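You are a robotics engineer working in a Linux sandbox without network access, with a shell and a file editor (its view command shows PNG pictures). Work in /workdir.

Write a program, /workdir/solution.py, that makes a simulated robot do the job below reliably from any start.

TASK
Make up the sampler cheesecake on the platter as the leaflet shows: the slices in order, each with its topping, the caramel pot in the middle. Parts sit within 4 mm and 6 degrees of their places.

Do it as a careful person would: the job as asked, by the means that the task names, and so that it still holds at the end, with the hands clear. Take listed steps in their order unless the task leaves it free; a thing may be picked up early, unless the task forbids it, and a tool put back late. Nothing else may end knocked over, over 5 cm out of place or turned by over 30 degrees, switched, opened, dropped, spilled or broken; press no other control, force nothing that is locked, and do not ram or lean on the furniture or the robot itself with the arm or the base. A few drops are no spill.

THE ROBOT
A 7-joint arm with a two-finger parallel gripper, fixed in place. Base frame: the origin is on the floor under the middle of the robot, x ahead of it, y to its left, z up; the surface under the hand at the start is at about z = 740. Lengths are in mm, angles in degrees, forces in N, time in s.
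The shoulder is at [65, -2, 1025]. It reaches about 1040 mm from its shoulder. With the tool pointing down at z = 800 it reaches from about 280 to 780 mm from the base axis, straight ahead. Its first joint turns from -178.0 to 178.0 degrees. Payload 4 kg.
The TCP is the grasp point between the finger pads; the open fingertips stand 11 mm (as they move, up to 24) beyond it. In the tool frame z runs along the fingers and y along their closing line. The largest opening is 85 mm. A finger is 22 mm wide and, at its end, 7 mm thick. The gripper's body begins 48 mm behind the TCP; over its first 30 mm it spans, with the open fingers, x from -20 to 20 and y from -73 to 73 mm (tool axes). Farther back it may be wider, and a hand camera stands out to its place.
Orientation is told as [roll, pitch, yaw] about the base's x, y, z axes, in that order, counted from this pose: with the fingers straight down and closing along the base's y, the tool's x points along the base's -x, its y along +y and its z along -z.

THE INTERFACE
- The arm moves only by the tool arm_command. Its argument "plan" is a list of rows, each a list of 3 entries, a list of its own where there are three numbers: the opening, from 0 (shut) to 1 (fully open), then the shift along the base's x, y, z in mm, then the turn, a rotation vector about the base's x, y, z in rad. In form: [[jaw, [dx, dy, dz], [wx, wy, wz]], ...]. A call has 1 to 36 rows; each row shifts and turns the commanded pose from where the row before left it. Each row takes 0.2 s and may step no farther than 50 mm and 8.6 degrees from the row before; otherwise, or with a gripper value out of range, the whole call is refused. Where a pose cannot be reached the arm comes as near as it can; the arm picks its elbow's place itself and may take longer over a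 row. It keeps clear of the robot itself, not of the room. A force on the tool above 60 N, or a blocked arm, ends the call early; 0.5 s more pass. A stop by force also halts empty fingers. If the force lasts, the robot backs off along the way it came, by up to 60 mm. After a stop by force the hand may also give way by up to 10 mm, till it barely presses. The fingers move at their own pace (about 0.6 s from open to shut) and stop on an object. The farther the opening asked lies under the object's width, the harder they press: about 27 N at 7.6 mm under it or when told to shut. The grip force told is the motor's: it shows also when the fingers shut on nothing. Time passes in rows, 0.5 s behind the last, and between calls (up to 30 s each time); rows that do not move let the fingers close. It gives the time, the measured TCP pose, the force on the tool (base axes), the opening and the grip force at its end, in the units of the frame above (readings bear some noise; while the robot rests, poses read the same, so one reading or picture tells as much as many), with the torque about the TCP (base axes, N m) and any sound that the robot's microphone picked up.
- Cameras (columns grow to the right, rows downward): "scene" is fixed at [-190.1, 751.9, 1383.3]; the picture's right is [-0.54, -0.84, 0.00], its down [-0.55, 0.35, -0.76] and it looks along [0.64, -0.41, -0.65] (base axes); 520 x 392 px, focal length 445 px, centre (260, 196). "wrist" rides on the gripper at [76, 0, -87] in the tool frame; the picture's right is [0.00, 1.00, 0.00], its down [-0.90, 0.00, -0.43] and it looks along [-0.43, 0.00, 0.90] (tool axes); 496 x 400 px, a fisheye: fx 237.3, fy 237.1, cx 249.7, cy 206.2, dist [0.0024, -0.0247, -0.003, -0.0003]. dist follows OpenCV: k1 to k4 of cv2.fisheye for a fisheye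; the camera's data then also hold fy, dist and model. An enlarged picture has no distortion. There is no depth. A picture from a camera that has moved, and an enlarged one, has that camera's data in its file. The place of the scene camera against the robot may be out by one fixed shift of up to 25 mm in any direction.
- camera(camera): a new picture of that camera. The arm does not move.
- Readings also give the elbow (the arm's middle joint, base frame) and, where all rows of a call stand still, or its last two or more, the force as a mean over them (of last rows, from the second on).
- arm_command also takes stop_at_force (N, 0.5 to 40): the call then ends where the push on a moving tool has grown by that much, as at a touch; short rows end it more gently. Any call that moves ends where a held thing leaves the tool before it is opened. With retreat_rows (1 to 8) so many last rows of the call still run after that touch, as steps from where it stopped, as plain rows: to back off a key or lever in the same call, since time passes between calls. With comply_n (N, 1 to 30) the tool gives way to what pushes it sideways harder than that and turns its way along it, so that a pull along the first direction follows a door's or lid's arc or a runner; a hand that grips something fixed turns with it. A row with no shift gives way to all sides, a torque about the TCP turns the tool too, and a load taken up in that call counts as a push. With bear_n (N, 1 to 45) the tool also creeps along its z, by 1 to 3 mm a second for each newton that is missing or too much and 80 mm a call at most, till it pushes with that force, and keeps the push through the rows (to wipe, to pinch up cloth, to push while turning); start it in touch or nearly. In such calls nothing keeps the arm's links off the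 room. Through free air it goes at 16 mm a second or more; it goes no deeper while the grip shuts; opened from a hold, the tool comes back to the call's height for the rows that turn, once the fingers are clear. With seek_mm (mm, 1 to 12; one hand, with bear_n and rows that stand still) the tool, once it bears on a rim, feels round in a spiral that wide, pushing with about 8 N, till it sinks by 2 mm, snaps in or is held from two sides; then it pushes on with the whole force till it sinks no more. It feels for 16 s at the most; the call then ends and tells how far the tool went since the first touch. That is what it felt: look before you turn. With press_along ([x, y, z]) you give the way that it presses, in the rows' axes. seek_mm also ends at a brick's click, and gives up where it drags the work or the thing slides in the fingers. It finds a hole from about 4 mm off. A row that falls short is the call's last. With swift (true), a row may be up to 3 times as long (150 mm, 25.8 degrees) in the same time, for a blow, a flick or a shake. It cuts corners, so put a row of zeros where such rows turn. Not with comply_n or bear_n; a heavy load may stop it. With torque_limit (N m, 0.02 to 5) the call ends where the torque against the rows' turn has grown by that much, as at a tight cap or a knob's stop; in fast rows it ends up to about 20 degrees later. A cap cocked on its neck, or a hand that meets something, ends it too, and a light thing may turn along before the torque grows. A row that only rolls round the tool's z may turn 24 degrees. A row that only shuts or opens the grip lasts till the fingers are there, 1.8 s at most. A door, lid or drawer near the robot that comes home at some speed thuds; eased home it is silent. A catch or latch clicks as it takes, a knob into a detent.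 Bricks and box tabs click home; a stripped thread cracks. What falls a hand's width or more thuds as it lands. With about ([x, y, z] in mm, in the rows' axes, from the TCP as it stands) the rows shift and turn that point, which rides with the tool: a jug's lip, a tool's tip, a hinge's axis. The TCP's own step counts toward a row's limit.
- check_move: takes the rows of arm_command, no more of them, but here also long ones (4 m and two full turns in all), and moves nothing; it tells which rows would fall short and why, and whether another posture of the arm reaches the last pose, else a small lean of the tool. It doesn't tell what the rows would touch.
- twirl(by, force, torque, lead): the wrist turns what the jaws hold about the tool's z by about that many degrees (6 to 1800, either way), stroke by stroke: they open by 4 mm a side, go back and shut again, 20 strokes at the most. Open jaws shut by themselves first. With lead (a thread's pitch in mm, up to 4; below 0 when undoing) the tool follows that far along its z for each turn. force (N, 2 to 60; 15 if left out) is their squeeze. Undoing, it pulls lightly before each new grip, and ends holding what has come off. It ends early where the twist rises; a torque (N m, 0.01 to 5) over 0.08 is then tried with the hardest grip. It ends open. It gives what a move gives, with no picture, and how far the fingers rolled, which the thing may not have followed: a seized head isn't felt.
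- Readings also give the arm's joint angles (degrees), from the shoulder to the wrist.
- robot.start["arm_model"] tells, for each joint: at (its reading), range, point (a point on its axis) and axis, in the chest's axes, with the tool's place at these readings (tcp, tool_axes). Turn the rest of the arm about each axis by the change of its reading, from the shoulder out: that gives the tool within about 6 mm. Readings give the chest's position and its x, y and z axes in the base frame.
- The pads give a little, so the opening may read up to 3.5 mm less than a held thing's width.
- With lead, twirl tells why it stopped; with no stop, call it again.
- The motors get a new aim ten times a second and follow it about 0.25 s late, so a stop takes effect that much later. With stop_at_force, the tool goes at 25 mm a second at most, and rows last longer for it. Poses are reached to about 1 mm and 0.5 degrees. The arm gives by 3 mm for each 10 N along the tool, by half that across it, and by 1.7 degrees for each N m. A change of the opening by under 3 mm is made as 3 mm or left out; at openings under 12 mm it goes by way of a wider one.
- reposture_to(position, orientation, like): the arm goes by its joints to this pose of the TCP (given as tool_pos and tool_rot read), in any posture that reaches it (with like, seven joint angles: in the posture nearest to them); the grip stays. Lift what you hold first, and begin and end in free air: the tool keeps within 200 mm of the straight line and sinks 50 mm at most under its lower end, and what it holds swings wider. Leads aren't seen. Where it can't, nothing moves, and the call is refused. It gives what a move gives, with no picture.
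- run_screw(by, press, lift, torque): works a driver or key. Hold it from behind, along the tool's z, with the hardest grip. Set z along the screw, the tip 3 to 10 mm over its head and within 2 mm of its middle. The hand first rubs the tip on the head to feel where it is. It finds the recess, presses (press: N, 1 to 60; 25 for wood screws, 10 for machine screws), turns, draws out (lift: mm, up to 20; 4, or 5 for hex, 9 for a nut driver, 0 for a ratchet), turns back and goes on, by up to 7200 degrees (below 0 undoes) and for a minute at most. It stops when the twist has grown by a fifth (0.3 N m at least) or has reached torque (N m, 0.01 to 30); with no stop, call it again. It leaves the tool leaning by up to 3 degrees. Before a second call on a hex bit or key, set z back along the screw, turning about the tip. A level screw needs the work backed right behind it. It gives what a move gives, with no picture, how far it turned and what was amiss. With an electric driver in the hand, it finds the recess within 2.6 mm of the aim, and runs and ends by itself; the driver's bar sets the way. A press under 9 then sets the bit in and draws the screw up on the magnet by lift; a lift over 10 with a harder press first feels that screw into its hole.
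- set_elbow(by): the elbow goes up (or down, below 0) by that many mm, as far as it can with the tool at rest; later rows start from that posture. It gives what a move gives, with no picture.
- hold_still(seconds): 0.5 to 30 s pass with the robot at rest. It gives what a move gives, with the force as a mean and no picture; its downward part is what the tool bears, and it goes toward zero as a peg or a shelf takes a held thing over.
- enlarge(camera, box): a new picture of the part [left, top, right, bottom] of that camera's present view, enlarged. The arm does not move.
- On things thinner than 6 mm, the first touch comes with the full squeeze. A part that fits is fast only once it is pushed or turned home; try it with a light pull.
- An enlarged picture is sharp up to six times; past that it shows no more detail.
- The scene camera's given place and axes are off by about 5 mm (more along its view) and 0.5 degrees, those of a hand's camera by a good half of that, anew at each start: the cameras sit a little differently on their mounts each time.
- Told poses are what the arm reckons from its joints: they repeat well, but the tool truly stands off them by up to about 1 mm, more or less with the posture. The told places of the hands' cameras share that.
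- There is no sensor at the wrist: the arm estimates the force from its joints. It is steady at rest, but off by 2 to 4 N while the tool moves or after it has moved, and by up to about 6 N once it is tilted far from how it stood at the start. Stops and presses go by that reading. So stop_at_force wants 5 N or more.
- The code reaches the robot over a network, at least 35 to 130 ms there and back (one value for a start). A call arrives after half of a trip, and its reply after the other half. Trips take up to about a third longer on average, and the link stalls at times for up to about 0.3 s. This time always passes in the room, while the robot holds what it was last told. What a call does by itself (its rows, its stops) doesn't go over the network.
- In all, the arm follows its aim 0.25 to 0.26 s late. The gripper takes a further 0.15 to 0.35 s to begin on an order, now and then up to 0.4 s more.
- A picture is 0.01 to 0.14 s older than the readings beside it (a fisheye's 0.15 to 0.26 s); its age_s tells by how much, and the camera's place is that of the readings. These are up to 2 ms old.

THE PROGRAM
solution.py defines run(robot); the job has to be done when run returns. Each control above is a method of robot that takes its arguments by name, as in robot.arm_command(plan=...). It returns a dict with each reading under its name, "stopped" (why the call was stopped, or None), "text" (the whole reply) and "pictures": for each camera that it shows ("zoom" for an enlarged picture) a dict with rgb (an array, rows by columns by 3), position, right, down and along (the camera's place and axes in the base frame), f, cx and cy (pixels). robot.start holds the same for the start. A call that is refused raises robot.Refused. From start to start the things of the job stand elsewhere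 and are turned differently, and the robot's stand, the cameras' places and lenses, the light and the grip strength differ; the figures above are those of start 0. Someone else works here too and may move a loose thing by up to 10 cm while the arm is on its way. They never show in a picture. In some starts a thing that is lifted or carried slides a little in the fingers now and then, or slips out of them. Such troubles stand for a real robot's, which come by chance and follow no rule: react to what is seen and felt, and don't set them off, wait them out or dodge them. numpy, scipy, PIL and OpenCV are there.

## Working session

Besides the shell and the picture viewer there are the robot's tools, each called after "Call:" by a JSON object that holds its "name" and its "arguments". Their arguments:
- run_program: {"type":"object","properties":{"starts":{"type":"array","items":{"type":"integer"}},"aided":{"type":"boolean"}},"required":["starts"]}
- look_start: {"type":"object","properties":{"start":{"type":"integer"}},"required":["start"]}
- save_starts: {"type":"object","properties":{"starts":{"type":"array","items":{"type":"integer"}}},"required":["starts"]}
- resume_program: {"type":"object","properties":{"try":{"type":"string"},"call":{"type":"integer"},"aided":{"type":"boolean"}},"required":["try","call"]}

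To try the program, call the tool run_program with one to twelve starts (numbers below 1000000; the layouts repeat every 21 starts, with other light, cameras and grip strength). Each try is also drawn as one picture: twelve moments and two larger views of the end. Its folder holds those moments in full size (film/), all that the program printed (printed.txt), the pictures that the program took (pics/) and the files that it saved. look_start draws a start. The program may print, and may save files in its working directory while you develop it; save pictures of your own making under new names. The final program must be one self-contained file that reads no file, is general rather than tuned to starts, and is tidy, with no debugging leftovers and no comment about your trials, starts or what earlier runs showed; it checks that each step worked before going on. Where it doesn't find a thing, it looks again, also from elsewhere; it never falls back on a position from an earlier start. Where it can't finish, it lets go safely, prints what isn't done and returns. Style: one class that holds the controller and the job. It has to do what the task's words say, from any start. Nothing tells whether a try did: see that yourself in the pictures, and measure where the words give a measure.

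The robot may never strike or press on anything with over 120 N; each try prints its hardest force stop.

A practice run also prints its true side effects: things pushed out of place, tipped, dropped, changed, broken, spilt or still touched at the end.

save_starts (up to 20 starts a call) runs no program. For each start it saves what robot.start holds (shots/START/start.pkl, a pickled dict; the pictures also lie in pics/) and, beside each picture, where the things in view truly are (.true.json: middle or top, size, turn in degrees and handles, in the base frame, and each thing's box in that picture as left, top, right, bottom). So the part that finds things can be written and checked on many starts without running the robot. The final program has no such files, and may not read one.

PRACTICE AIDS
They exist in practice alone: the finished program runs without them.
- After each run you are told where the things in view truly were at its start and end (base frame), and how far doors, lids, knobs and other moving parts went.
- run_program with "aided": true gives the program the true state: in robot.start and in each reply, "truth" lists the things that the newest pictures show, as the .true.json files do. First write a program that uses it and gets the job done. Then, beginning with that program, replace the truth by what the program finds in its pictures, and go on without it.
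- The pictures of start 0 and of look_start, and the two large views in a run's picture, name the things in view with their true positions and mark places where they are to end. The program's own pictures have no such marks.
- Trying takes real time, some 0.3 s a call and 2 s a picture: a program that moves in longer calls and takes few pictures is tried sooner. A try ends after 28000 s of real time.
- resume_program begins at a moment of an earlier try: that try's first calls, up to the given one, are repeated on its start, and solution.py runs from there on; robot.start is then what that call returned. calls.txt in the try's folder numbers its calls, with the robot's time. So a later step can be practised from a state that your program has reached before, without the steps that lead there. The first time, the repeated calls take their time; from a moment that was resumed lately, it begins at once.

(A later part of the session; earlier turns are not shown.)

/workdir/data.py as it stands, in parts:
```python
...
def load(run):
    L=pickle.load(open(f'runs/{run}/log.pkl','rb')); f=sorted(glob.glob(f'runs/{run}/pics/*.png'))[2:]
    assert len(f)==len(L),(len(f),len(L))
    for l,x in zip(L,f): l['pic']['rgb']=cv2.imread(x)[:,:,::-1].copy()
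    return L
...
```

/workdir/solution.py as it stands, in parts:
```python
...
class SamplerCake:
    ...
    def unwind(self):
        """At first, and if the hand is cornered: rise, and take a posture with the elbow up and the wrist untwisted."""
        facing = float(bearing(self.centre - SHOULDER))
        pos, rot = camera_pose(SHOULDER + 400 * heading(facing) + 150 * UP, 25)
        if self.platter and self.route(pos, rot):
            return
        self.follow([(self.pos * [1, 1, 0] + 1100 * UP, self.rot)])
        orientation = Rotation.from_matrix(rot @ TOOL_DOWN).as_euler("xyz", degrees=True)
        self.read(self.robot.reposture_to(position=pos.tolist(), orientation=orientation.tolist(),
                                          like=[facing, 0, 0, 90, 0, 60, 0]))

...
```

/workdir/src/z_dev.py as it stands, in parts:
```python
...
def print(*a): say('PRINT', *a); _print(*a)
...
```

```bash
cd /workdir && cmp solution.py final_v2.py && cat > measure.py <<'E'
import numpy as np,sys
# per start: platter x y yaw | 8 slices x y yaw (strawberry, lemon, chocolate, blackberry, twice) | 7 toppings x y (same order)
for line in open(sys.argv[1]):
    n,p,s,t=line.split('|'); px,py,pa=map(float,p.split()); S=np.array(s.split(),float).reshape(8,3); T=np.array(t.split(),float).reshape(7,2)
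    a0=pa+45*np.round((S[0,2]-pa)/45); h=lambda a:np.array([np.cos(np.radians(a)),np.sin(np.radians(a))]); c=np.array([px,py])
    es=[];ea=[];ks=[];et=[];kt=[]
    for i,(x,y,a) in enumerate(S):
        e,k=min((np.linalg.norm([x,y]-c-55*h(a0+45*k)),k) for k in (i%4,i%4+4)); es.append(e); ks.append(k); ea.append(abs((a-a0-45*k+180)%360-180))
    for i,q in enumerate(T):
        e,k=min((np.linalg.norm(q-c-60*h(a0+45*k)),k) for k in (i%4,i%4+4)); et.append(e); kt.append(k)
    print(n,'slices max %.1f mm %.0f deg; toppings max %.1f mm;'%(max(es),max(ea),max(et)),'all sectors once' if len(set(ks))==8 and len(set(kt))==7 else 'SECTOR CLASH')
E
cat > end036.txt <<'E'
500|518 309 125|487 353 125 464 318 171 563 342 35 528 363 80 550 264 -55 573 300 -10 473 277 -144 509 254 -99|484 357 459 319 470 274 508 249 552 259 577 300 567 344
501|500 303 -51|464 345 130 445 307 175 458 268 -141 506 357 85 535 260 -50 554 297 -6 543 339 39 495 249 -96|461 348 559 296 455 265 495 244 538 256 440 308 547 342
502|542 308 -44|502 346 136 487 307 -179 580 349 47 540 363 91 581 270 -43 597 309 2 504 269 -133 543 253 -88|499 349 602 310 501 265 544 248 584 266 482 306 584 353
503|499 286 -45|538 248 -45 444 286 -180 537 325 45 499 341 90 459 325 135 554 287 0 460 247 -135 498 231 -90|541 243 558 286 456 245 500 346 456 328 439 286 541 329
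504|464 384 -41|423 419 140 410 379 -175 499 426 49 460 439 95 506 348 -40 518 388 4 428 342 -131 468 330 -86|419 423 522 388 427 338 461 444 509 343 405 379 502 429
505|509 364 -50|544 321 -50 455 369 175 551 400 40 515 419 85 474 406 130 564 358 -5 467 329 -140 505 309 -95|471 409 569 358 556 403 506 305 548 318 450 369 463 326
506|532 313 43|570 273 -46 587 312 -2 572 351 43 534 368 88 494 353 134 477 314 178 492 275 -136 530 259 -91|491 356 593 311 575 354 535 374 574 269 473 314 489 272
507|570 -105 -91|571 -51 89 532 -66 134 625 -106 0 610 -65 44 570 -160 -90 608 -144 -46 515 -105 180 531 -143 -135|570 -46 611 -147 630 -106 528 -147 570 -164 528 -62 511 -104
508|387 303 -37|345 335 143 333 294 -172 421 347 53 396 249 -82 431 270 -37 442 310 8 355 259 -126 380 357 98|340 338 448 310 353 256 397 244 436 267 329 294 424 351
509|619 404 34|650 358 -56 565 414 169 665 434 33 629 456 79 587 449 123 673 394 -11 574 374 -146 608 350 -101|652 354 677 391 669 436 609 346 584 453 561 415 570 372
510|566 420 50|524 456 140 621 425 5 531 378 -130 562 475 95 608 384 -40 512 416 -175 602 463 50 570 365 -85|611 380 626 425 528 374 562 480 521 459 507 415 605 466
511|476 335 -139|440 376 132 421 338 177 517 371 42 473 279 -93 513 293 -48 532 330 -4 435 298 -139 479 389 86|437 379 537 330 432 294 480 395 517 289 416 337 521 375
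E
python3 measure.py end036.txt; python3 - <<'E'
import cv2,glob,numpy as np
ims=[]
for d in sorted(glob.glob('runs/036_*')):
    P=sorted(glob.glob(d+'/pics/*_zoom.png'),key=lambda p:int(p.split('/')[-1].split('_')[0]))
    # the last overview from straight above
    import json
    p=[p for p in P[-14:] if json.load(open(p[:-3]+'json'))['along'][2]<-0.99 and json.load(open(p[:-3]+'json'))['position'][2]>1100][-1]
    im=cv2.imread(p); h,w=im.shape[:2]; im=cv2.resize(im[int(.27*h):int(.67*h),int(.3*w):int(.7*w)],(380,380),interpolation=cv2.INTER_CUBIC)
    cv2.putText(im,d[-3:],(4,22),0,0.8,(255,255,255),2); ims.append(im)
cv2.imwrite('/tmp/ends036.png',np.vstack([np.hstack(ims[i:i+4]) for i in (0,4,8)]))
E
```

```text
500 slices max 1.5 mm 1 deg; toppings max 1.4 mm; all sectors once
501 slices max 1.8 mm 1 deg; toppings max 2.0 mm; all sectors once
502 slices max 1.5 mm 1 deg; toppings max 1.9 mm; all sectors once
503 slices max 1.1 mm 0 deg; toppings max 1.5 mm; all sectors once
504 slices max 1.5 mm 1 deg; toppings max 2.5 mm; all sectors once
505 slices max 1.2 mm 0 deg; toppings max 2.4 mm; all sectors once
506 slices max 1.0 mm 1 deg; toppings max 1.5 mm; all sectors once
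507 slices max 1.8 mm 1 deg; toppings max 1.4 mm; all sectors once
508 slices max 2.2 mm 1 deg; toppings max 2.3 mm; all sectors once
509 slices max 2.1 mm 1 deg; toppings max 1.8 mm; all sectors once
510 slices max 1.1 mm 0 deg; toppings max 1.7 mm; all sectors once
511 slices max 1.6 mm 1 deg; toppings max 2.2 mm; all sectors once
```

View /tmp/ends036.png

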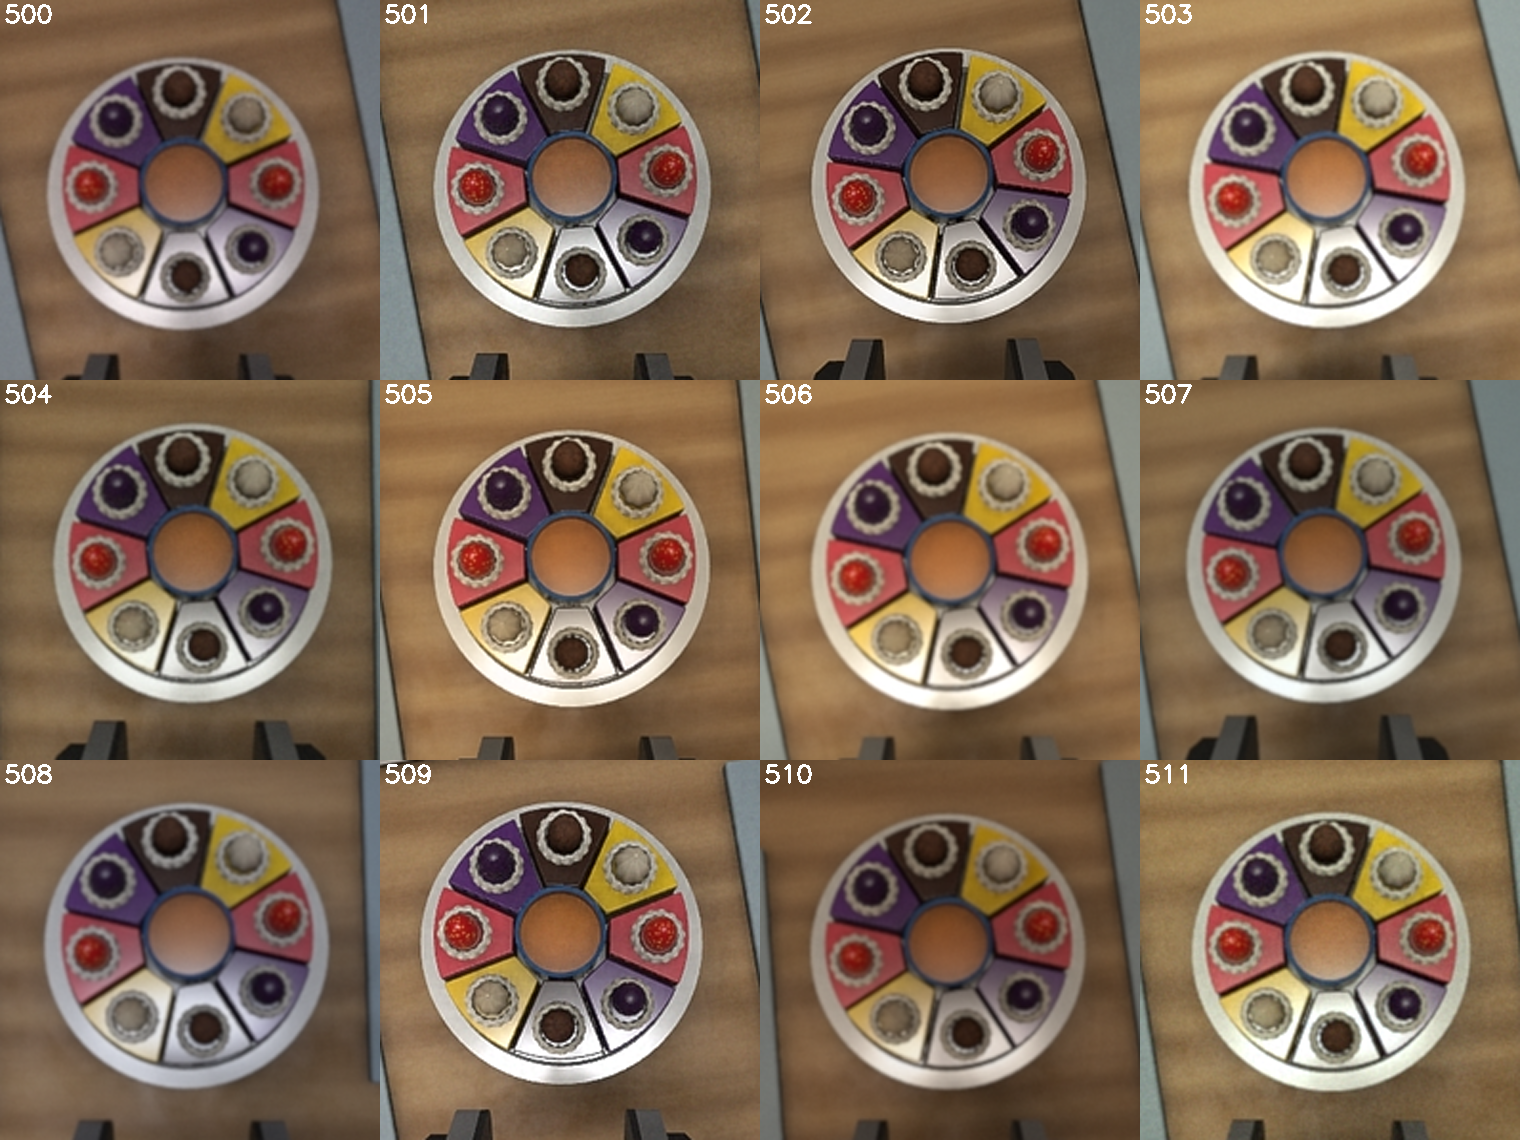

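View /workdir/runs/036_start507/film.png

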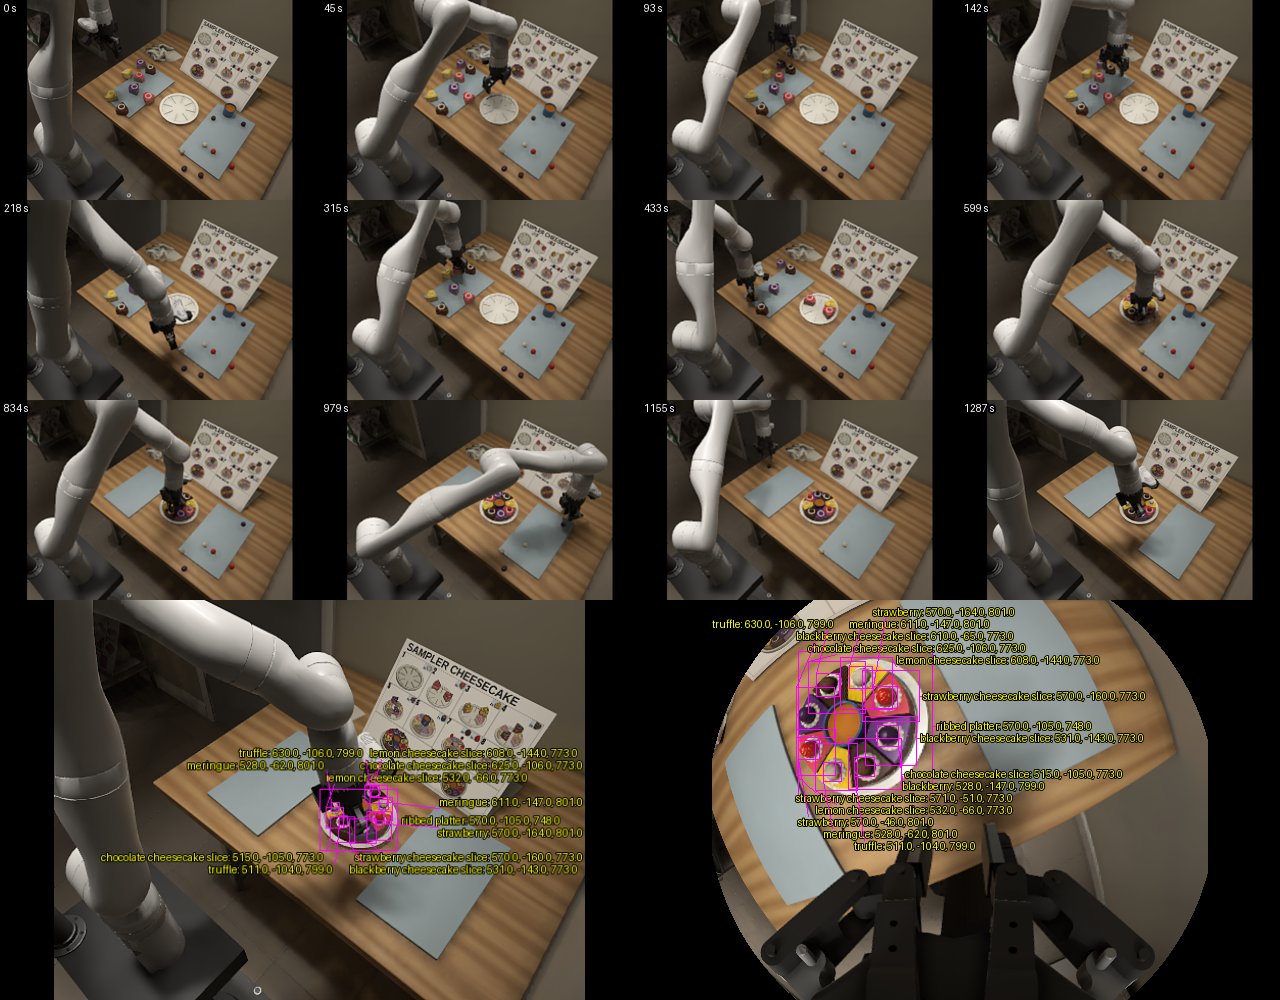

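Call:
{"name": "run_program", "arguments": {"starts": [512,513,514,515,516,517,518,519,520]}}

```text
start 512: the program ran to its end; ended at 1034 s after 536 calls; force stops 0; side effects: none; picture: runs/037_start512/film.png
truly, at the start (base frame, mm): ribbed platter middle [502.0, 428.0, 748.0], turned 55.0 degrees; strawberry cheesecake slice middle [288.0, 446.0, 771.0], turned 148.0 degrees; lemon cheesecake slice middle [161.0, 488.0, 771.0], turned 135.0 degrees; chocolate cheesecake slice middle [346.0, 673.0, 771.0], turned 135.0 degrees; blackberry cheesecake slice middle [215.0, 665.0, 761.0], turned -148.0 degrees; strawberry cheesecake slice middle [285.0, 611.0, 771.0], turned 135.0 degrees; lemon cheesecake slice middle [414.0, 626.0, 771.0], turned 126.0 degrees; chocolate cheesecake slice middle [218.0, 389.0, 771.0], turned 19.0 degrees; blackberry cheesecake slice middle [223.0, 550.0, 771.0], turned 135.0 degrees; strawberry middle [566.0, 221.0, 763.0], turned 30.0 degrees; meringue middle [687.0, 261.0, 763.0], turned -3.0 degrees; truffle middle [549.0, 95.0, 761.0], turned -176.0 degrees; blackberry middle [474.0, 161.0, 761.0], turned -48.0 degrees; strawberry middle [579.0, 153.0, 763.0], turned 89.0 degrees; meringue middle [598.0, 68.0, 763.0], turned 147.0 degrees; truffle middle [648.0, 330.0, 761.0], turned -13.0 degrees
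truly, at the end (base frame, mm): ribbed platter middle [502.0, 428.0, 748.0], turned 55.0 degrees; strawberry cheesecake slice middle [457.0, 460.0, 773.0], turned 145.0 degrees; lemon cheesecake slice middle [448.0, 419.0, 773.0], turned -170.0 degrees; chocolate cheesecake slice middle [534.0, 473.0, 773.0], turned 55.0 degrees; blackberry cheesecake slice middle [511.0, 374.0, 773.0], turned -80.0 degrees; strawberry cheesecake slice middle [546.0, 396.0, 773.0], turned -35.0 degrees; lemon cheesecake slice middle [556.0, 438.0, 773.0], turned 10.0 degrees; chocolate cheesecake slice middle [470.0, 383.0, 773.0], turned -125.0 degrees; blackberry cheesecake slice middle [492.0, 482.0, 773.0], turned 100.0 degrees; strawberry middle [550.0, 393.0, 801.0], turned 52.0 degrees; meringue middle [561.0, 438.0, 801.0], turned 19.0 degrees; truffle middle [537.0, 476.0, 799.0], turned -140.0 degrees; blackberry middle [492.0, 488.0, 799.0], turned -18.0 degrees; strawberry middle [453.0, 462.0, 801.0], turned 119.0 degrees; meringue middle [444.0, 418.0, 801.0], turned 173.0 degrees; truffle middle [467.0, 379.0, 799.0], turned 5.0 degrees
Looking again, as the chocolate slice isn't where it was.
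The cheesecake is made up.

start 513: the program ran to its end; ended at 995 s after 517 calls; force stops 0; side effects: none; picture: runs/037_start513/film.png
truly, at the start (base frame, mm): ribbed platter middle [464.0, 401.0, 748.0], turned -45.0 degrees; strawberry cheesecake slice middle [251.0, 467.0, 771.0], turned -101.0 degrees; lemon cheesecake slice middle [125.0, 495.0, 771.0], turned 158.0 degrees; chocolate cheesecake slice middle [362.0, 691.0, 771.0], turned -94.0 degrees; blackberry cheesecake slice middle [343.0, 564.0, 771.0], turned -114.0 degrees; strawberry cheesecake slice middle [246.0, 626.0, 771.0], turned -137.0 degrees; lemon cheesecake slice middle [413.0, 607.0, 771.0], turned 135.0 degrees; chocolate cheesecake slice middle [199.0, 402.0, 771.0], turned -43.0 degrees; blackberry cheesecake slice middle [223.0, 550.0, 771.0], turned 135.0 degrees; strawberry middle [592.0, 185.0, 763.0], turned 29.0 degrees; meringue middle [687.0, 80.0, 753.0], turned 53.0 degrees; truffle middle [619.0, 17.0, 751.0], turned 98.0 degrees; blackberry middle [525.0, 67.0, 750.0], turned 112.0 degrees; strawberry middle [560.0, 222.0, 763.0], turned -77.0 degrees; meringue middle [452.0, 189.0, 763.0], turned -174.0 degrees; truffle middle [682.0, 216.0, 761.0], turned -133.0 degrees
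truly, at the end (base frame, mm): ribbed platter middle [464.0, 401.0, 748.0], turned -45.0 degrees; strawberry cheesecake slice middle [503.0, 363.0, 773.0], turned -45.0 degrees; lemon cheesecake slice middle [409.0, 402.0, 773.0], turned 180.0 degrees; chocolate cheesecake slice middle [501.0, 439.0, 773.0], turned 45.0 degrees; blackberry cheesecake slice middle [464.0, 346.0, 773.0], turned -91.0 degrees; strawberry cheesecake slice middle [425.0, 440.0, 773.0], turned 135.0 degrees; lemon cheesecake slice middle [519.0, 401.0, 773.0], turned 0.0 degrees; chocolate cheesecake slice middle [424.0, 363.0, 773.0], turned -136.0 degrees; blackberry cheesecake slice middle [464.0, 456.0, 773.0], turned 90.0 degrees; strawberry middle [506.0, 359.0, 801.0], turned 54.0 degrees; meringue middle [524.0, 401.0, 801.0], turned 68.0 degrees; truffle middle [422.0, 359.0, 799.0], turned 109.0 degrees; blackberry middle [464.0, 461.0, 799.0], turned 92.0 degrees; strawberry middle [420.0, 443.0, 801.0], turned -49.0 degrees; meringue middle [403.0, 402.0, 801.0], turned -144.0 degrees; truffle middle [505.0, 443.0, 799.0], turned -122.0 degrees
The cheesecake is made up.

start 514: the program ran to its end; ended at 1218 s after 639 calls; force stops 0; side effects: none; picture: runs/037_start514/film.png
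truly, at the start (base frame, mm): ribbed platter middle [546.0, 307.0, 748.0], turned -45.0 degrees; strawberry cheesecake slice middle [372.0, 410.0, 771.0], turned 20.0 degrees; lemon cheesecake slice middle [212.0, 411.0, 771.0], turned -5.0 degrees; chocolate cheesecake slice middle [437.0, 655.0, 768.0], turned 69.0 degrees; blackberry cheesecake slice middle [447.0, 469.0, 771.0], turned -41.0 degrees; strawberry cheesecake slice middle [337.0, 558.0, 771.0], turned -141.0 degrees; lemon cheesecake slice middle [520.0, 517.0, 771.0], turned -90.0 degrees; chocolate cheesecake slice middle [314.0, 301.0, 771.0], turned -139.0 degrees; blackberry cheesecake slice middle [294.0, 479.0, 771.0], turned 135.0 degrees; strawberry middle [765.0, 139.0, 763.0], turned 93.0 degrees; truffle middle [516.0, 130.0, 751.0], turned 114.0 degrees; blackberry middle [631.0, 2.0, 761.0], turned -20.0 degrees; strawberry middle [611.0, 156.0, 763.0], turned -169.0 degrees; meringue middle [696.0, -45.0, 753.0], turned 172.0 degrees; truffle middle [733.0, 95.0, 761.0], turned 115.0 degrees; blackberry middle [842.0, 78.0, 750.0], turned -145.0 degrees
truly, at the end (base frame, mm): ribbed platter middle [546.0, 307.0, 748.0], turned -45.0 degrees; strawberry cheesecake slice middle [584.0, 268.0, 773.0], turned -45.0 degrees; lemon cheesecake slice middle [601.0, 307.0, 773.0], turned 0.0 degrees; chocolate cheesecake slice middle [585.0, 346.0, 773.0], turned 45.0 degrees; blackberry cheesecake slice middle [546.0, 252.0, 773.0], turned -90.0 degrees; strawberry cheesecake slice middle [507.0, 346.0, 773.0], turned 136.0 degrees; lemon cheesecake slice middle [491.0, 306.0, 773.0], turned -180.0 degrees; chocolate cheesecake slice middle [508.0, 268.0, 773.0], turned -135.0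 degrees; blackberry cheesecake slice middle [547.0, 361.0, 773.0], turned 90.0 degrees; strawberry middle [503.0, 349.0, 801.0], turned 112.0 degrees; meringue middle [486.0, 307.0, 801.0], turned 96.0 degrees; truffle middle [504.0, 265.0, 799.0], turned -177.0 degrees; blackberry middle [547.0, 247.0, 799.0], turned -7.0 degrees; strawberry middle [588.0, 265.0, 801.0], turned -173.0 degrees; meringue middle [607.0, 308.0, 801.0], turned 169.0 degrees; truffle middle [588.0, 349.0, 799.0], turned 129.0 degrees
Looking again, as the arm stopped: stopped in row 6: the held thing left the tool; the commanded pose is now the measured one.
The cheesecake is made up.

start 515: the program ran to its end; ended at 1163 s after 592 calls; force stops 0; side effects: none; picture: runs/037_start515/film.png
truly, at the start (base frame, mm): ribbed platter middle [529.0, 412.0, 748.0], turned 136.0 degrees; strawberry cheesecake slice middle [356.0, 504.0, 771.0], turned -134.0 degrees; lemon cheesecake slice middle [185.0, 471.0, 771.0], turned -144.0 degrees; chocolate cheesecake slice middle [382.0, 638.0, 771.0], turned 135.0 degrees; blackberry cheesecake slice middle [314.0, 702.0, 761.0], turned 166.0 degrees; strawberry cheesecake slice middle [320.0, 576.0, 771.0], turned 135.0 degrees; lemon cheesecake slice middle [227.0, 628.0, 761.0], turned -104.0 degrees; chocolate cheesecake slice middle [202.0, 368.0, 766.0], turned 103.0 degrees; blackberry cheesecake slice middle [258.0, 514.0, 771.0], turned 135.0 degrees; strawberry middle [751.0, 96.0, 753.0], turned -87.0 degrees; meringue middle [683.0, 109.0, 763.0], turned -51.0 degrees; truffle middle [477.0, 71.0, 750.0], turned 132.0 degrees; blackberry middle [472.0, 171.0, 750.0], turned 97.0 degrees; strawberry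 middle [636.0, 246.0, 763.0], turned 100.0 degrees; meringue middle [665.0, 18.0, 753.0], turned -149.0 degrees; truffle middle [753.0, 237.0, 761.0], turned -156.0 degrees
truly, at the end (base frame, mm): ribbed platter middle [529.0, 412.0, 748.0], turned 136.0 degrees; strawberry cheesecake slice middle [489.0, 450.0, 773.0], turned 136.0 degrees; lemon cheesecake slice middle [584.0, 412.0, 773.0], turned 1.0 degrees; chocolate cheesecake slice middle [568.0, 452.0, 773.0], turned 46.0 degrees; blackberry cheesecake slice middle [528.0, 466.0, 773.0], turned 91.0 degrees; strawberry cheesecake slice middle [568.0, 374.0, 773.0], turned -45.0 degrees; lemon cheesecake slice middle [474.0, 411.0, 773.0], turned -179.0 degrees; chocolate cheesecake slice middle [491.0, 374.0, 773.0], turned -134.0 degrees; blackberry cheesecake slice middle [530.0, 357.0, 773.0], turned -89.0 degrees; strawberry middle [571.0, 370.0, 801.0], turned -36.0 degrees; meringue middle [589.0, 412.0, 801.0], turned -36.0 degrees; truffle middle [488.0, 370.0, 799.0], turned 38.0 degrees; blackberry middle [531.0, 352.0, 799.0], turned 138.0 degrees; strawberry middle [486.0, 454.0, 801.0], turned 122.0 degrees; meringue middle [470.0, 411.0, 801.0], turned -58.0 degrees; truffle middle [571.0, 455.0, 799.0], turned -151.0 degrees
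Looking again, as the arm stopped: stopped in row 2: the arm was blocked (arm near the robot's body); the commanded pose is now the measured one.
Looking again, as the strawberry slice isn't where it was.
The cheesecake is made up.

start 516: the program ran to its end; ended at 1196 s after 603 calls; force stops 0; side effects: none; picture: runs/037_start516/film.png
truly, at the start (base frame, mm): ribbed platter middle [555.0, 408.0, 748.0], turned 140.0 degrees; strawberry cheesecake slice middle [325.0, 448.0, 771.0], turned 135.0 degrees; lemon cheesecake slice middle [214.0, 445.0, 771.0], turned 104.0 degrees; chocolate cheesecake slice middle [392.0, 702.0, 767.0], turned -148.0 degrees; blackberry cheesecake slice middle [373.0, 526.0, 771.0], turned -30.0 degrees; strawberry cheesecake slice middle [320.0, 576.0, 771.0], turned 135.0 degrees; lemon cheesecake slice middle [448.0, 571.0, 771.0], turned 135.0 degrees; chocolate cheesecake slice middle [284.0, 360.0, 771.0], turned 103.0 degrees; blackberry cheesecake slice middle [258.0, 514.0, 771.0], turned 135.0 degrees; meringue middle [643.0, 222.0, 763.0], turned 25.0 degrees; truffle middle [484.0, 188.0, 751.0], turned -56.0 degrees; blackberry middle [681.0, 8.0, 751.0], turned 152.0 degrees; strawberry middle [591.0, 231.0, 763.0], turned -27.0 degrees; meringue middle [585.0, 4.0, 750.0], turned -45.0 degrees; truffle middle [730.0, 123.0, 761.0], turned 169.0 degrees; blackberry middle [794.0, 139.0, 750.0], turned 44.0 degrees
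truly, at the end (base frame, mm): ribbed platter middle [555.0, 408.0, 748.0], turned 140.0 degrees; strawberry cheesecake slice middle [598.0, 373.0, 773.0], turned -39.0 degrees; lemon cheesecake slice middle [611.0, 413.0, 773.0], turned 5.0 degrees; chocolate cheesecake slice middle [591.0, 451.0, 773.0], turned 50.0 degrees; blackberry cheesecake slice middle [551.0, 463.0, 773.0], turned 95.0 degrees; strawberry cheesecake slice middle [513.0, 443.0, 773.0], turned 140.0 degrees; lemon cheesecake slice middle [501.0, 403.0, 773.0], turned -175.0 degrees; chocolate cheesecake slice middle [521.0, 366.0, 773.0], turned -130.0 degrees; blackberry cheesecake slice middle [561.0, 353.0, 773.0], turned -85.0 degrees; strawberry middle [509.0, 447.0, 801.0], turned -40.0 degrees; meringue middle [616.0, 414.0, 801.0], turned 39.0 degrees; truffle middle [519.0, 363.0, 799.0], turned 0.0 degrees; blackberry middle [562.0, 349.0, 799.0], turned 174.0 degrees; strawberry middle [601.0, 370.0, 801.0], turned -21.0 degrees; meringue middle [495.0, 403.0, 801.0], turned 7.0 degrees; truffle middle [594.0, 455.0, 799.0], turned -111.0 degrees
The cheesecake is made up.

start 517: the program ran to its end; ended at 1194 s after 622 calls; force stops 0; side effects: none; picture: runs/037_start517/film.png
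truly, at the start (base frame, mm): ribbed platter middle [501.0, 424.0, 748.0], turned -42.0 degrees; strawberry cheesecake slice middle [327.0, 514.0, 771.0], turned 135.0 degrees; lemon cheesecake slice middle [183.0, 547.0, 771.0], turned 44.0 degrees; chocolate cheesecake slice middle [347.0, 729.0, 771.0], turned -123.0 degrees; blackberry cheesecake slice middle [389.0, 576.0, 771.0], turned 135.0 degrees; strawberry cheesecake slice middle [297.0, 658.0, 771.0], turned 76.0 degrees; lemon cheesecake slice middle [469.0, 607.0, 771.0], turned -25.0 degrees; chocolate cheesecake slice middle [284.0, 427.0, 771.0], turned -166.0 degrees; blackberry cheesecake slice middle [260.0, 580.0, 771.0], turned 135.0 degrees; strawberry middle [747.0, 356.0, 763.0], turned 128.0 degrees; meringue middle [705.0, 119.0, 748.0], turned 20.0 degrees; truffle middle [577.0, 101.0, 751.0], turned 144.0 degrees; blackberry middle [695.0, 40.0, 751.0], turned 44.0 degrees; strawberry middle [731.0, 240.0, 763.0], turned -33.0 degrees; meringue middle [470.0, 229.0, 753.0], turned 48.0 degrees; truffle middle [763.0, 163.0, 751.0], turned -121.0 degrees
truly, at the end (base frame, mm): ribbed platter middle [501.0, 424.0, 748.0], turned -42.0 degrees; strawberry cheesecake slice middle [542.0, 387.0, 773.0], turned -43.0 degrees; lemon cheesecake slice middle [446.0, 422.0, 773.0], turned -177.0 degrees; chocolate cheesecake slice middle [538.0, 465.0, 773.0], turned 48.0 degrees; blackberry cheesecake slice middle [504.0, 370.0, 773.0], turned -88.0 degrees; strawberry cheesecake slice middle [460.0, 462.0, 773.0], turned 137.0 degrees; lemon cheesecake slice middle [556.0, 427.0, 773.0], turned 3.0 degrees; chocolate cheesecake slice middle [465.0, 384.0, 773.0], turned -132.0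 degrees; blackberry cheesecake slice middle [498.0, 479.0, 773.0], turned 93.0 degrees; strawberry middle [456.0, 465.0, 801.0], turned 148.0 degrees; meringue middle [442.0, 422.0, 801.0], turned -56.0 degrees; truffle middle [541.0, 469.0, 799.0], turned 134.0 degrees; blackberry middle [505.0, 365.0, 799.0], turned 31.0 degrees; strawberry middle [545.0, 383.0, 801.0], turned -34.0 degrees; meringue middle [560.0, 428.0, 801.0], turned 108.0 degrees; truffle middle [462.0, 380.0, 799.0], turned -75.0 degrees
Looking again, as the arm stopped: stopped in row 18: the force on the tool changed by as much as was asked; the commanded pose now lies on the row's line, as far along as the tool got.
The cheesecake is made up.

start 518: the program ran to its end; ended at 1042 s after 525 calls; force stops 0; side effects: none; picture: runs/037_start518/film.png
truly, at the start (base frame, mm): ribbed platter middle [484.0, 395.0, 748.0], turned -47.0 degrees; strawberry cheesecake slice middle [157.0, 597.0, 765.0], turned 13.0 degrees; lemon cheesecake slice middle [197.0, 523.0, 771.0], turned 135.0 degrees; chocolate cheesecake slice middle [371.0, 760.0, 771.0], turned 106.0 degrees; blackberry cheesecake slice middle [399.0, 557.0, 771.0], turned 123.0 degrees; strawberry cheesecake slice middle [285.0, 678.0, 771.0], turned -44.0 degrees; lemon cheesecake slice middle [313.0, 513.0, 771.0], turned -55.0 degrees; chocolate cheesecake slice middle [246.0, 439.0, 771.0], turned 103.0 degrees; blackberry cheesecake slice middle [258.0, 585.0, 771.0], turned 135.0 degrees; strawberry middle [598.0, 307.0, 763.0], turned -110.0 degrees; meringue middle [734.0, 232.0, 763.0], turned 25.0 degrees; truffle middle [455.0, 223.0, 751.0], turned -6.0 degrees; blackberry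 middle [610.0, 51.0, 750.0], turned 159.0 degrees; strawberry middle [731.0, 341.0, 763.0], turned -153.0 degrees; meringue middle [554.0, 143.0, 763.0], turned 84.0 degrees; truffle middle [694.0, 110.0, 751.0], turned 38.0 degrees
truly, at the end (base frame, mm): ribbed platter middle [484.0, 395.0, 748.0], turned -47.0 degrees; strawberry cheesecake slice middle [522.0, 355.0, 773.0], turned -46.0 degrees; lemon cheesecake slice middle [539.0, 394.0, 773.0], turned -1.0 degrees; chocolate cheesecake slice middle [523.0, 432.0, 773.0], turned 43.0 degrees; blackberry cheesecake slice middle [482.0, 340.0, 773.0], turned -92.0 degrees; strawberry cheesecake slice middle [445.0, 434.0, 773.0], turned 134.0 degrees; lemon cheesecake slice middle [430.0, 396.0, 773.0], turned 179.0 degrees; chocolate cheesecake slice middle [443.0, 357.0, 773.0], turned -137.0 degrees; blackberry cheesecake slice middle [485.0, 450.0, 773.0], turned 88.0 degrees; strawberry middle [525.0, 351.0, 801.0], turned -105.0 degrees; meringue middle [544.0, 394.0, 801.0], turned 23.0 degrees; truffle middle [528.0, 435.0, 799.0], turned 8.0 degrees; blackberry middle [483.0, 335.0, 799.0], turned -179.0 degrees; strawberry middle [442.0, 438.0, 801.0], turned -111.0 degrees; meringue middle [424.0, 397.0, 801.0], turned 125.0 degrees; truffle middle [440.0, 353.0, 799.0], turned 73.0 degrees
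The cheesecake is made up.

start 519: the program ran to its end; ended at 1123 s after 584 calls; force stops 0; side effects: none; picture: runs/037_start519/film.png
truly, at the start (base frame, mm): ribbed platter middle [484.0, 486.0, 748.0], turned -46.0 degrees; strawberry cheesecake slice middle [306.0, 526.0, 771.0], turned 134.0 degrees; lemon cheesecake slice middle [151.0, 531.0, 771.0], turned -1.0 degrees; chocolate cheesecake slice middle [385.0, 751.0, 771.0], turned -94.0 degrees; blackberry cheesecake slice middle [368.0, 587.0, 771.0], turned 59.0 degrees; strawberry cheesecake slice middle [253.0, 713.0, 771.0], turned 90.0 degrees; lemon cheesecake slice middle [156.0, 663.0, 765.0], turned -40.0 degrees; chocolate cheesecake slice middle [199.0, 444.0, 767.0], turned 15.0 degrees; blackberry cheesecake slice middle [225.0, 619.0, 771.0], turned 134.0 degrees; strawberry middle [643.0, 351.0, 763.0], turned 163.0 degrees; meringue middle [694.0, 260.0, 763.0], turned 137.0 degrees; truffle middle [439.0, 274.0, 751.0], turned 8.0 degrees; blackberry middle [524.0, 209.0, 761.0], turned 7.0 degrees; strawberry middle [696.0, 198.0, 753.0], turned -55.0 degrees; meringue middle [579.0, 90.0, 753.0], turned 26.0 degrees; truffle middle [738.0, 229.0, 750.0], turned -116.0 degrees
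truly, at the end (base frame, mm): ribbed platter middle [484.0, 486.0, 748.0], turned -46.0 degrees; strawberry cheesecake slice middle [445.0, 525.0, 773.0], turned 133.0 degrees; lemon cheesecake slice middle [429.0, 488.0, 773.0], turned 179.0 degrees; chocolate cheesecake slice middle [523.0, 524.0, 773.0], turned 43.0 degrees; blackberry cheesecake slice middle [485.0, 540.0, 773.0], turned 89.0 degrees; strawberry cheesecake slice middle [521.0, 446.0, 773.0], turned -47.0 degrees; lemon cheesecake slice middle [538.0, 484.0, 773.0], turned -1.0 degrees; chocolate cheesecake slice middle [444.0, 449.0, 773.0], turned -136.0 degrees; blackberry cheesecake slice middle [483.0, 432.0, 773.0], turned -92.0 degrees; strawberry middle [441.0, 529.0, 801.0], turned -174.0 degrees; meringue middle [543.0, 484.0, 801.0], turned 173.0 degrees; truffle middle [526.0, 528.0, 799.0], turned 77.0 degrees; blackberry middle [483.0, 427.0, 799.0], turned 16.0 degrees; strawberry middle [525.0, 442.0, 801.0], turned 34.0 degrees; meringue middle [422.0, 488.0, 801.0], turned 25.0 degrees; truffle middle [440.0, 445.0, 799.0], turned 142.0 degrees
The cheesecake is made up.

start 520: the program ran to its end; ended at 1233 s after 619 calls; force stops 0; side effects: none; picture: runs/037_start520/film.png
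truly, at the start (base frame, mm): ribbed platter middle [463.0, 322.0, 748.0], turned -45.0 degrees; strawberry cheesecake slice middle [353.0, 419.0, 771.0], turned -168.0 degrees; lemon cheesecake slice middle [145.0, 407.0, 771.0], turned 66.0 degrees; chocolate cheesecake slice middle [333.0, 642.0, 771.0], turned 28.0 degrees; blackberry cheesecake slice middle [165.0, 547.0, 761.0], turned -44.0 degrees; strawberry cheesecake slice middle [263.0, 562.0, 771.0], turned -66.0 degrees; lemon cheesecake slice middle [386.0, 527.0, 771.0], turned 69.0 degrees; chocolate cheesecake slice middle [195.0, 334.0, 771.0], turned 105.0 degrees; blackberry cheesecake slice middle [223.0, 479.0, 771.0], turned 135.0 degrees; strawberry middle [689.0, 28.0, 750.0], turned -14.0 degrees; meringue middle [607.0, 161.0, 763.0], turned -10.0 degrees; truffle middle [457.0, 102.0, 761.0], turned -93.0 degrees; blackberry middle [540.0, -11.0, 751.0], turned 176.0 degrees; strawberry middle [713.0, 201.0, 763.0], turned -75.0 degrees; meringue middle [463.0, 160.0, 750.0], turned -135.0 degrees; truffle middle [648.0, 279.0, 761.0], turned -157.0 degrees
truly, at the end (base frame, mm): ribbed platter middle [463.0, 322.0, 748.0], turned -45.0 degrees; strawberry cheesecake slice middle [424.0, 361.0, 773.0], turned 136.0 degrees; lemon cheesecake slice middle [409.0, 322.0, 773.0], turned -180.0 degrees; chocolate cheesecake slice middle [502.0, 361.0, 773.0], turned 45.0 degrees; blackberry cheesecake slice middle [463.0, 377.0, 773.0], turned 90.0 degrees; strawberry cheesecake slice middle [502.0, 283.0, 773.0], turned -45.0 degrees; lemon cheesecake slice middle [518.0, 322.0, 773.0], turned 0.0 degrees; chocolate cheesecake slice middle [424.0, 283.0, 773.0], turned -135.0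 degrees; blackberry cheesecake slice middle [463.0, 266.0, 773.0], turned -90.0 degrees; strawberry middle [504.0, 279.0, 801.0], turned 111.0 degrees; meringue middle [522.0, 322.0, 801.0], turned 21.0 degrees; truffle middle [421.0, 280.0, 799.0], turned -62.0 degrees; blackberry middle [464.0, 382.0, 799.0], turned 171.0 degrees; strawberry middle [420.0, 364.0, 801.0], turned -47.0 degrees; meringue middle [404.0, 322.0, 801.0], turned 123.0 degrees; truffle middle [507.0, 365.0, 799.0], turned -143.0 degrees
Looking again, as the truffle isn't where it was.
The cheesecake is made up.
```

```bash
cd /workdir && python3 - <<'E'
import cv2,glob,numpy as np,json
d='runs/036_start509'
P=sorted(glob.glob(d+'/pics/*_zoom.png'),key=lambda p:int(p.split('/')[-1].split('_')[0]))
p=[p for p in P[-14:] if json.load(open(p[:-3]+'json'))['along'][2]<-0.99 and json.load(open(p[:-3]+'json'))['position'][2]>1100][-1]
im=cv2.imread(p); h,w=im.shape[:2]
cv2.imwrite('/tmp/leaf.png',cv2.resize(im[:int(.65*h),int(.15*w):int(.85*w)],None,fx=2.2,fy=2.2,interpolation=cv2.INTER_CUBIC))
E
```

```text
(no output)
```

View /tmp/leaf.png

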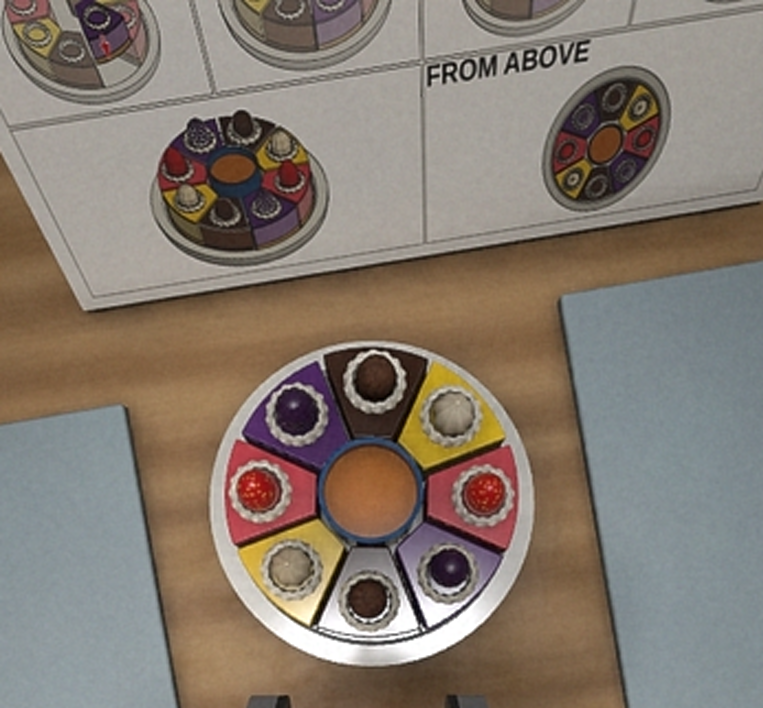

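```bash
cd /workdir && cat > end037.txt <<'E'
512|502 428 55|457 460 145 448 419 -170 534 473 55 511 374 -80 546 396 -35 556 438 10 470 383 -125 492 482 100|550 393 561 438 537 476 492 488 453 462 444 418 467 379
513|464 401 -45|503 363 -45 409 402 180 501 439 45 464 346 -91 425 440 135 519 401 0 424 363 -136 464 456 90|506 359 524 401 422 359 464 461 420 443 403 402 505 443
514|546 307 -45|584 268 -45 601 307 0 585 346 45 546 252 -90 507 346 136 491 306 -180 508 268 -135 547 361 90|503 349 486 307 504 265 547 247 588 265 607 308 588 349
515|529 412 136|489 450 136 584 412 1 568 452 46 528 466 91 568 374 -45 474 411 -179 491 374 -134 530 357 -89|571 370 589 412 488 370 531 352 486 454 470 411 571 455
516|555 408 140|598 373 -39 611 413 5 591 451 50 551 463 95 513 443 140 501 403 -175 521 366 -130 561 353 -85|509 447 616 414 519 363 562 349 601 370 495 403 594 455
517|501 424 -42|542 387 -43 446 422 -177 538 465 48 504 370 -88 460 462 137 556 427 3 465 384 -132 498 479 93|456 465 442 422 541 469 505 365 545 383 560 428 462 380
518|484 395 -47|522 355 -46 539 394 -1 523 432 43 482 340 -92 445 434 134 430 396 179 443 357 -137 485 450 88|525 351 544 394 528 435 483 335 442 438 424 397 440 353
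519|484 486 -46|445 525 133 429 488 179 523 524 43 485 540 89 521 446 -47 538 484 -1 444 449 -136 483 432 -92|441 529 543 484 526 528 483 427 525 442 422 488 440 445
520|463 322 -45|424 361 136 409 322 -180 502 361 45 463 377 90 502 283 -45 518 322 0 424 283 -135 463 266 -90|504 279 522 322 421 280 464 382 420 364 404 322 507 365
E
python3 measure.py end037.txt; for s in 514 515 517; do echo $s; awk '{printf "%s%s", substr($4,1,1), ($1%50==0?"("$1")":"")}' runs/037_start$s/calls.txt | fold -w 230; echo; done; head -12 runs/037_start515/calls.txt; python3 - <<'E'
import cv2,glob,numpy as np,json
ims=[]
for d in sorted(glob.glob('runs/037_*')):
    P=sorted(glob.glob(d+'/pics/*_zoom.png'),key=lambda p:int(p.split('/')[-1].split('_')[0]))
    p=[p for p in P[-14:] if json.load(open(p[:-3]+'json'))['along'][2]<-0.99 and json.load(open(p[:-3]+'json'))['position'][2]>1100][-1]
    im=cv2.imread(p); h,w=im.shape[:2]; im=cv2.resize(im[int(.29*h):int(.64*h),int(.325*w):int(.675*w)],(260,260),interpolation=cv2.INTER_CUBIC)
    cv2.putText(im,d[-3:],(4,22),0,0.7,(255,255,255),2); ims.append(im)
cv2.imwrite('/tmp/ends037.png',np.vstack([np.hstack(ims[i:i+3]) for i in (0,3,6)]))
E
```

```text
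512 slices max 1.1 mm 0 deg; toppings max 1.3 mm; all sectors once
513 slices max 2.1 mm 1 deg; toppings max 1.6 mm; all sectors once
514 slices max 1.4 mm 1 deg; toppings max 1.4 mm; all sectors once
515 slices max 1.6 mm 1 deg; toppings max 1.3 mm; all sectors once
516 slices max 1.4 mm 1 deg; toppings max 2.7 mm; all sectors once
517 slices max 1.2 mm 1 deg; toppings max 1.5 mm; all sectors once
518 slices max 1.9 mm 1 deg; toppings max 1.4 mm; all sectors once
519 slices max 1.4 mm 1 deg; toppings max 2.2 mm; all sectors once
520 slices max 1.0 mm 1 deg; toppings max 1.7 mm; all sectors once
514
eaaraeaeaeaeaeaeaeaeaeasaeaeaeaeaeaeaeaeaeaeaeaeae(50)aeaeaeaeaeaeaeaeaeaeaeaeaeaeaeaeaeaeaeaeaeaeaeaeae(100)aeaeaeaeaeaeaeaeaeaeaeaeaeaeaeaeasaeasaeaeaeaeaeae(150)aeaeaeaeaaaeeaaaaaeaeaeaeaaaeeaaaaaaeaeaeaeaaaeeaa(200)aaaeasaeaea
eaaaaaeeaaaaaeaeaeaeaaaaaaeaeeaaaaaaeae(250)aeasaeaeaeaaaaaeeaaaaaeasaeaeaeaaaeeaaaaaeaeaeaeaa(300)aaaeeaaaaaeaeaeaeaaaeeaaaaaaeaeaeaeaaaaeaeaeaeaeae(350)aeasaeasaeasaeaeaeaeaeaeaeaeaeaeaaaeeaaaaaeaeaeaea(400)aaeeaaaaaeaeaeaeaaaee
aaaaaaeaeaeaeaaaaaeeaaaaeaeae(450)aeaaaaeeaaaaaaeasaeaeaeaaasaeeaaaaaaeasaeaeaeaeaea(500)aaaaaeeaaaaaaaaeaeaeaeaaaaaaeeaaaaaeaeaeaeaaaaeeaa(550)aaaeaeaeaeaaaaaeeaaaaaaeaeaeasaeaeaeaaaaaeeaaaaaaa(600)aasaeaeaeaeaeaeaaaaaeeaaaaaaeaa
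eaeaeaea
515
eaaaaraeaeaeaeaeaeaeaeaeasaeasaeasaeaeaeaeaeaeaeae(50)aeaeaeaeaeaeaeaeaeaeaeaeaeaeaeaeaeaeaeaeaeaeaeaeae(100)aeaeaeaeaeasaeaeaeasaeaeaeaeaeaeasaeaeaeasaeaeaeae(150)aeaeaeaeaeasaeasaeaeaeaaaaasaeeaaaaaeaeaaeaeaeaeae(200)aeaeaeaeaea
eaeaeaeaeaeaeaeaeaaaeeaaaaaeaeaeaeaaaas(250)aeeaaaaaaaeaasaeaeaeaaaeeaaaaaeaeaeaeaaasaeeaaaaaa(300)aaeaeaeaeaaaaeaeeaaaaaaaaeaeaeaeaaaeeaaaaaeaeaeaea(350)aaasaeeaaaaaeasaeaeaeaaaeeaaaaaeaeaeaeaaaeeaaaaaae(400)aeaeaeaaasaeeaaaaaaae
asaeaeaeaeaeaaaeeaaaaaeaeaeae(450)aaaeeaaaaaeaeaeaeaaaeeaaaaaeaeaeaeaaaeeaaaaaeaeaea(500)eaaaasaeeaaaaaasaeasaeaeaeaeaeaaaeeaaaaaaaaeaeaeae(550)aaaaeeaaaaaaeaeaeaeaaaeeaaaaaeaaeaeasaeaea
517
eaaraeaeaeaeaeaeaeaeaeasaeasaeaeaeaeaeaeaeaeaeaeae(50)aeaeaeaeaeaeaeaeaeaeaeaeaeaeaeaeaeaeaeaeaeaeaeaeae(100)aeaeaeaeaeaeaeaeasaeaeaeaeaeaeaeaeaeasaeasaeaeaeas(150)aeaeaeaeaeaeaeaaaaaeeaaaaaaaaeasaeaeaeaaaeeaaaaaae(200)aeaeaeaaaaa
eeaaaaaeasaeaeaeaaaaaeeaaaaaeaeaeaeaaae(250)eaaaaaaeaeaeaeaeaeaaaaeeaaaaaaeasaeaeaeaaasaeeaaaa(300)eaeaeaeaaaaaeeaaaaaaaeaeaeaeaaaeeaaaaaaaaeaeaeaeaa(350)aeeaaaaaaaeaeaeaeaaaeeaaaeaeaeasaeasaeaeaeaeaeaeae(400)aeaeaeasaeaeaeeaaaaaa
aaeaeaeaeaaaeeaaaaaeaeaeaeaaa(450)eeaaaaaaeaeaeaeaaaeeaaaaaeaeaeaeaaaeeaaaaaeaeaeaea(500)aaaaeeaaaaaeasaeaeaeaaaaeeaaaaaaaaeaeaeaeaaaaaeeaa(550)aaaaaaaeasaeaeasaeaeaeaaaaeeaaaaaaeaeaeaeaeaeaaaee(600)aaaaaeaeaeaeaaeaeaeaea
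1 0.1 s enlarge
2 1.4 s arm_command
3 2.6 s arm_command
4 3.8 s arm_command
5 5.4 s arm_command
6 10.2 s reposture_to
7 12.8 s arm_command
8 12.9 s enlarge
9 15.1 s arm_command
10 15.2 s enlarge
11 17.8 s arm_command
12 17.9 s enlarge
```

View /tmp/ends037.png

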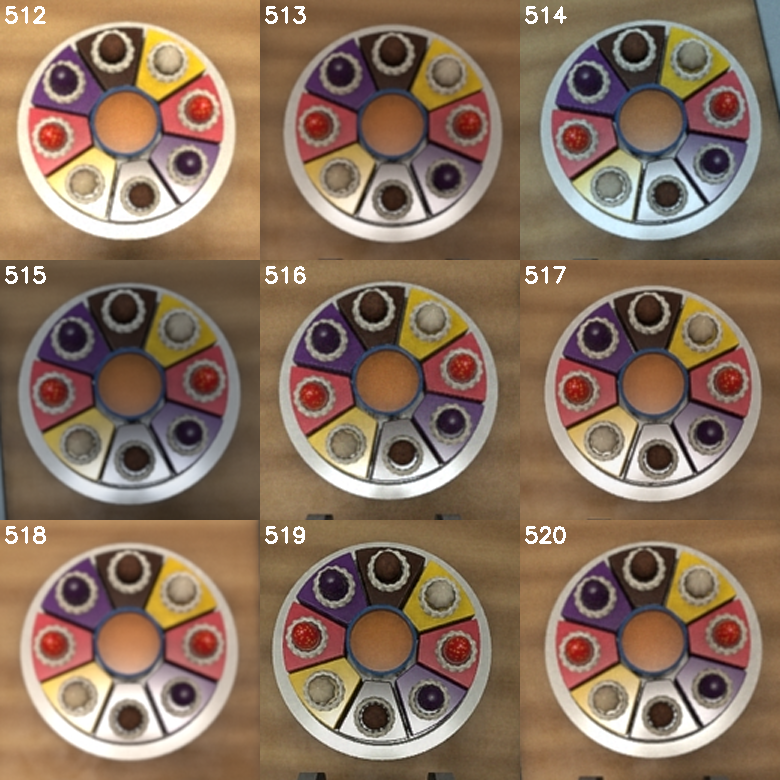

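Call:
{"name": "save_starts", "arguments": {"starts": [515]}}

```text
shots/515: start.pkl, pics/000_scene.true.json, pics/000_wrist.true.json
```

```bash
cd /workdir && python3 - <<'E'
import pickle,glob,json,numpy as np
s=pickle.load(open('shots/515/start.pkl','rb')); print({k:s[k] for k in ('tool_pos','tool_rot','joint angles','elbow')})
R=[]
for f in glob.glob('runs/0[23]*/pics/000_wrist.json'):
    j=json.load(open(f)); p=np.array(j['position']); R.append((round(float(np.hypot(p[0]-60,p[1]))),round(p[2]),f.split('/')[1]))
R=sorted({r[2].split('_')[1]:r for r in R}.values()); print(len(R),R[:8],R[-2:])
for d in sorted(glob.glob('runs/03*')):
    c=[l.split()[3][0] for l in open(d+'/calls.txt')][:12]
    if 'r' not in c or c.index('r')>3: print(d,''.join(c))
E
```

```text
{'tool_pos': [41.6, 373.8, 1067.0], 'tool_rot': [0.0, 0.0, 0.0], 'joint angles': [92.6, 9.1, -0.1, 92.6, 0.0, 78.3, 87.4], 'elbow': [62.1, 65.8, 1439.8]}
102 [(303, 1155, '029_start212'), (306, 1161, '023_start11'), (309, 1131, '035_start412'), (315, 1087, '024_start9'), (318, 1170, '029_start202'), (321, 1124, '033_start305'), (324, 1136, '027_start115'), (324, 1173, '027_start109')] [(473, 1108, '035_start413'), (489, 1104, '033_start114')]
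runs/037_start515 eaaaaraeaeae
```

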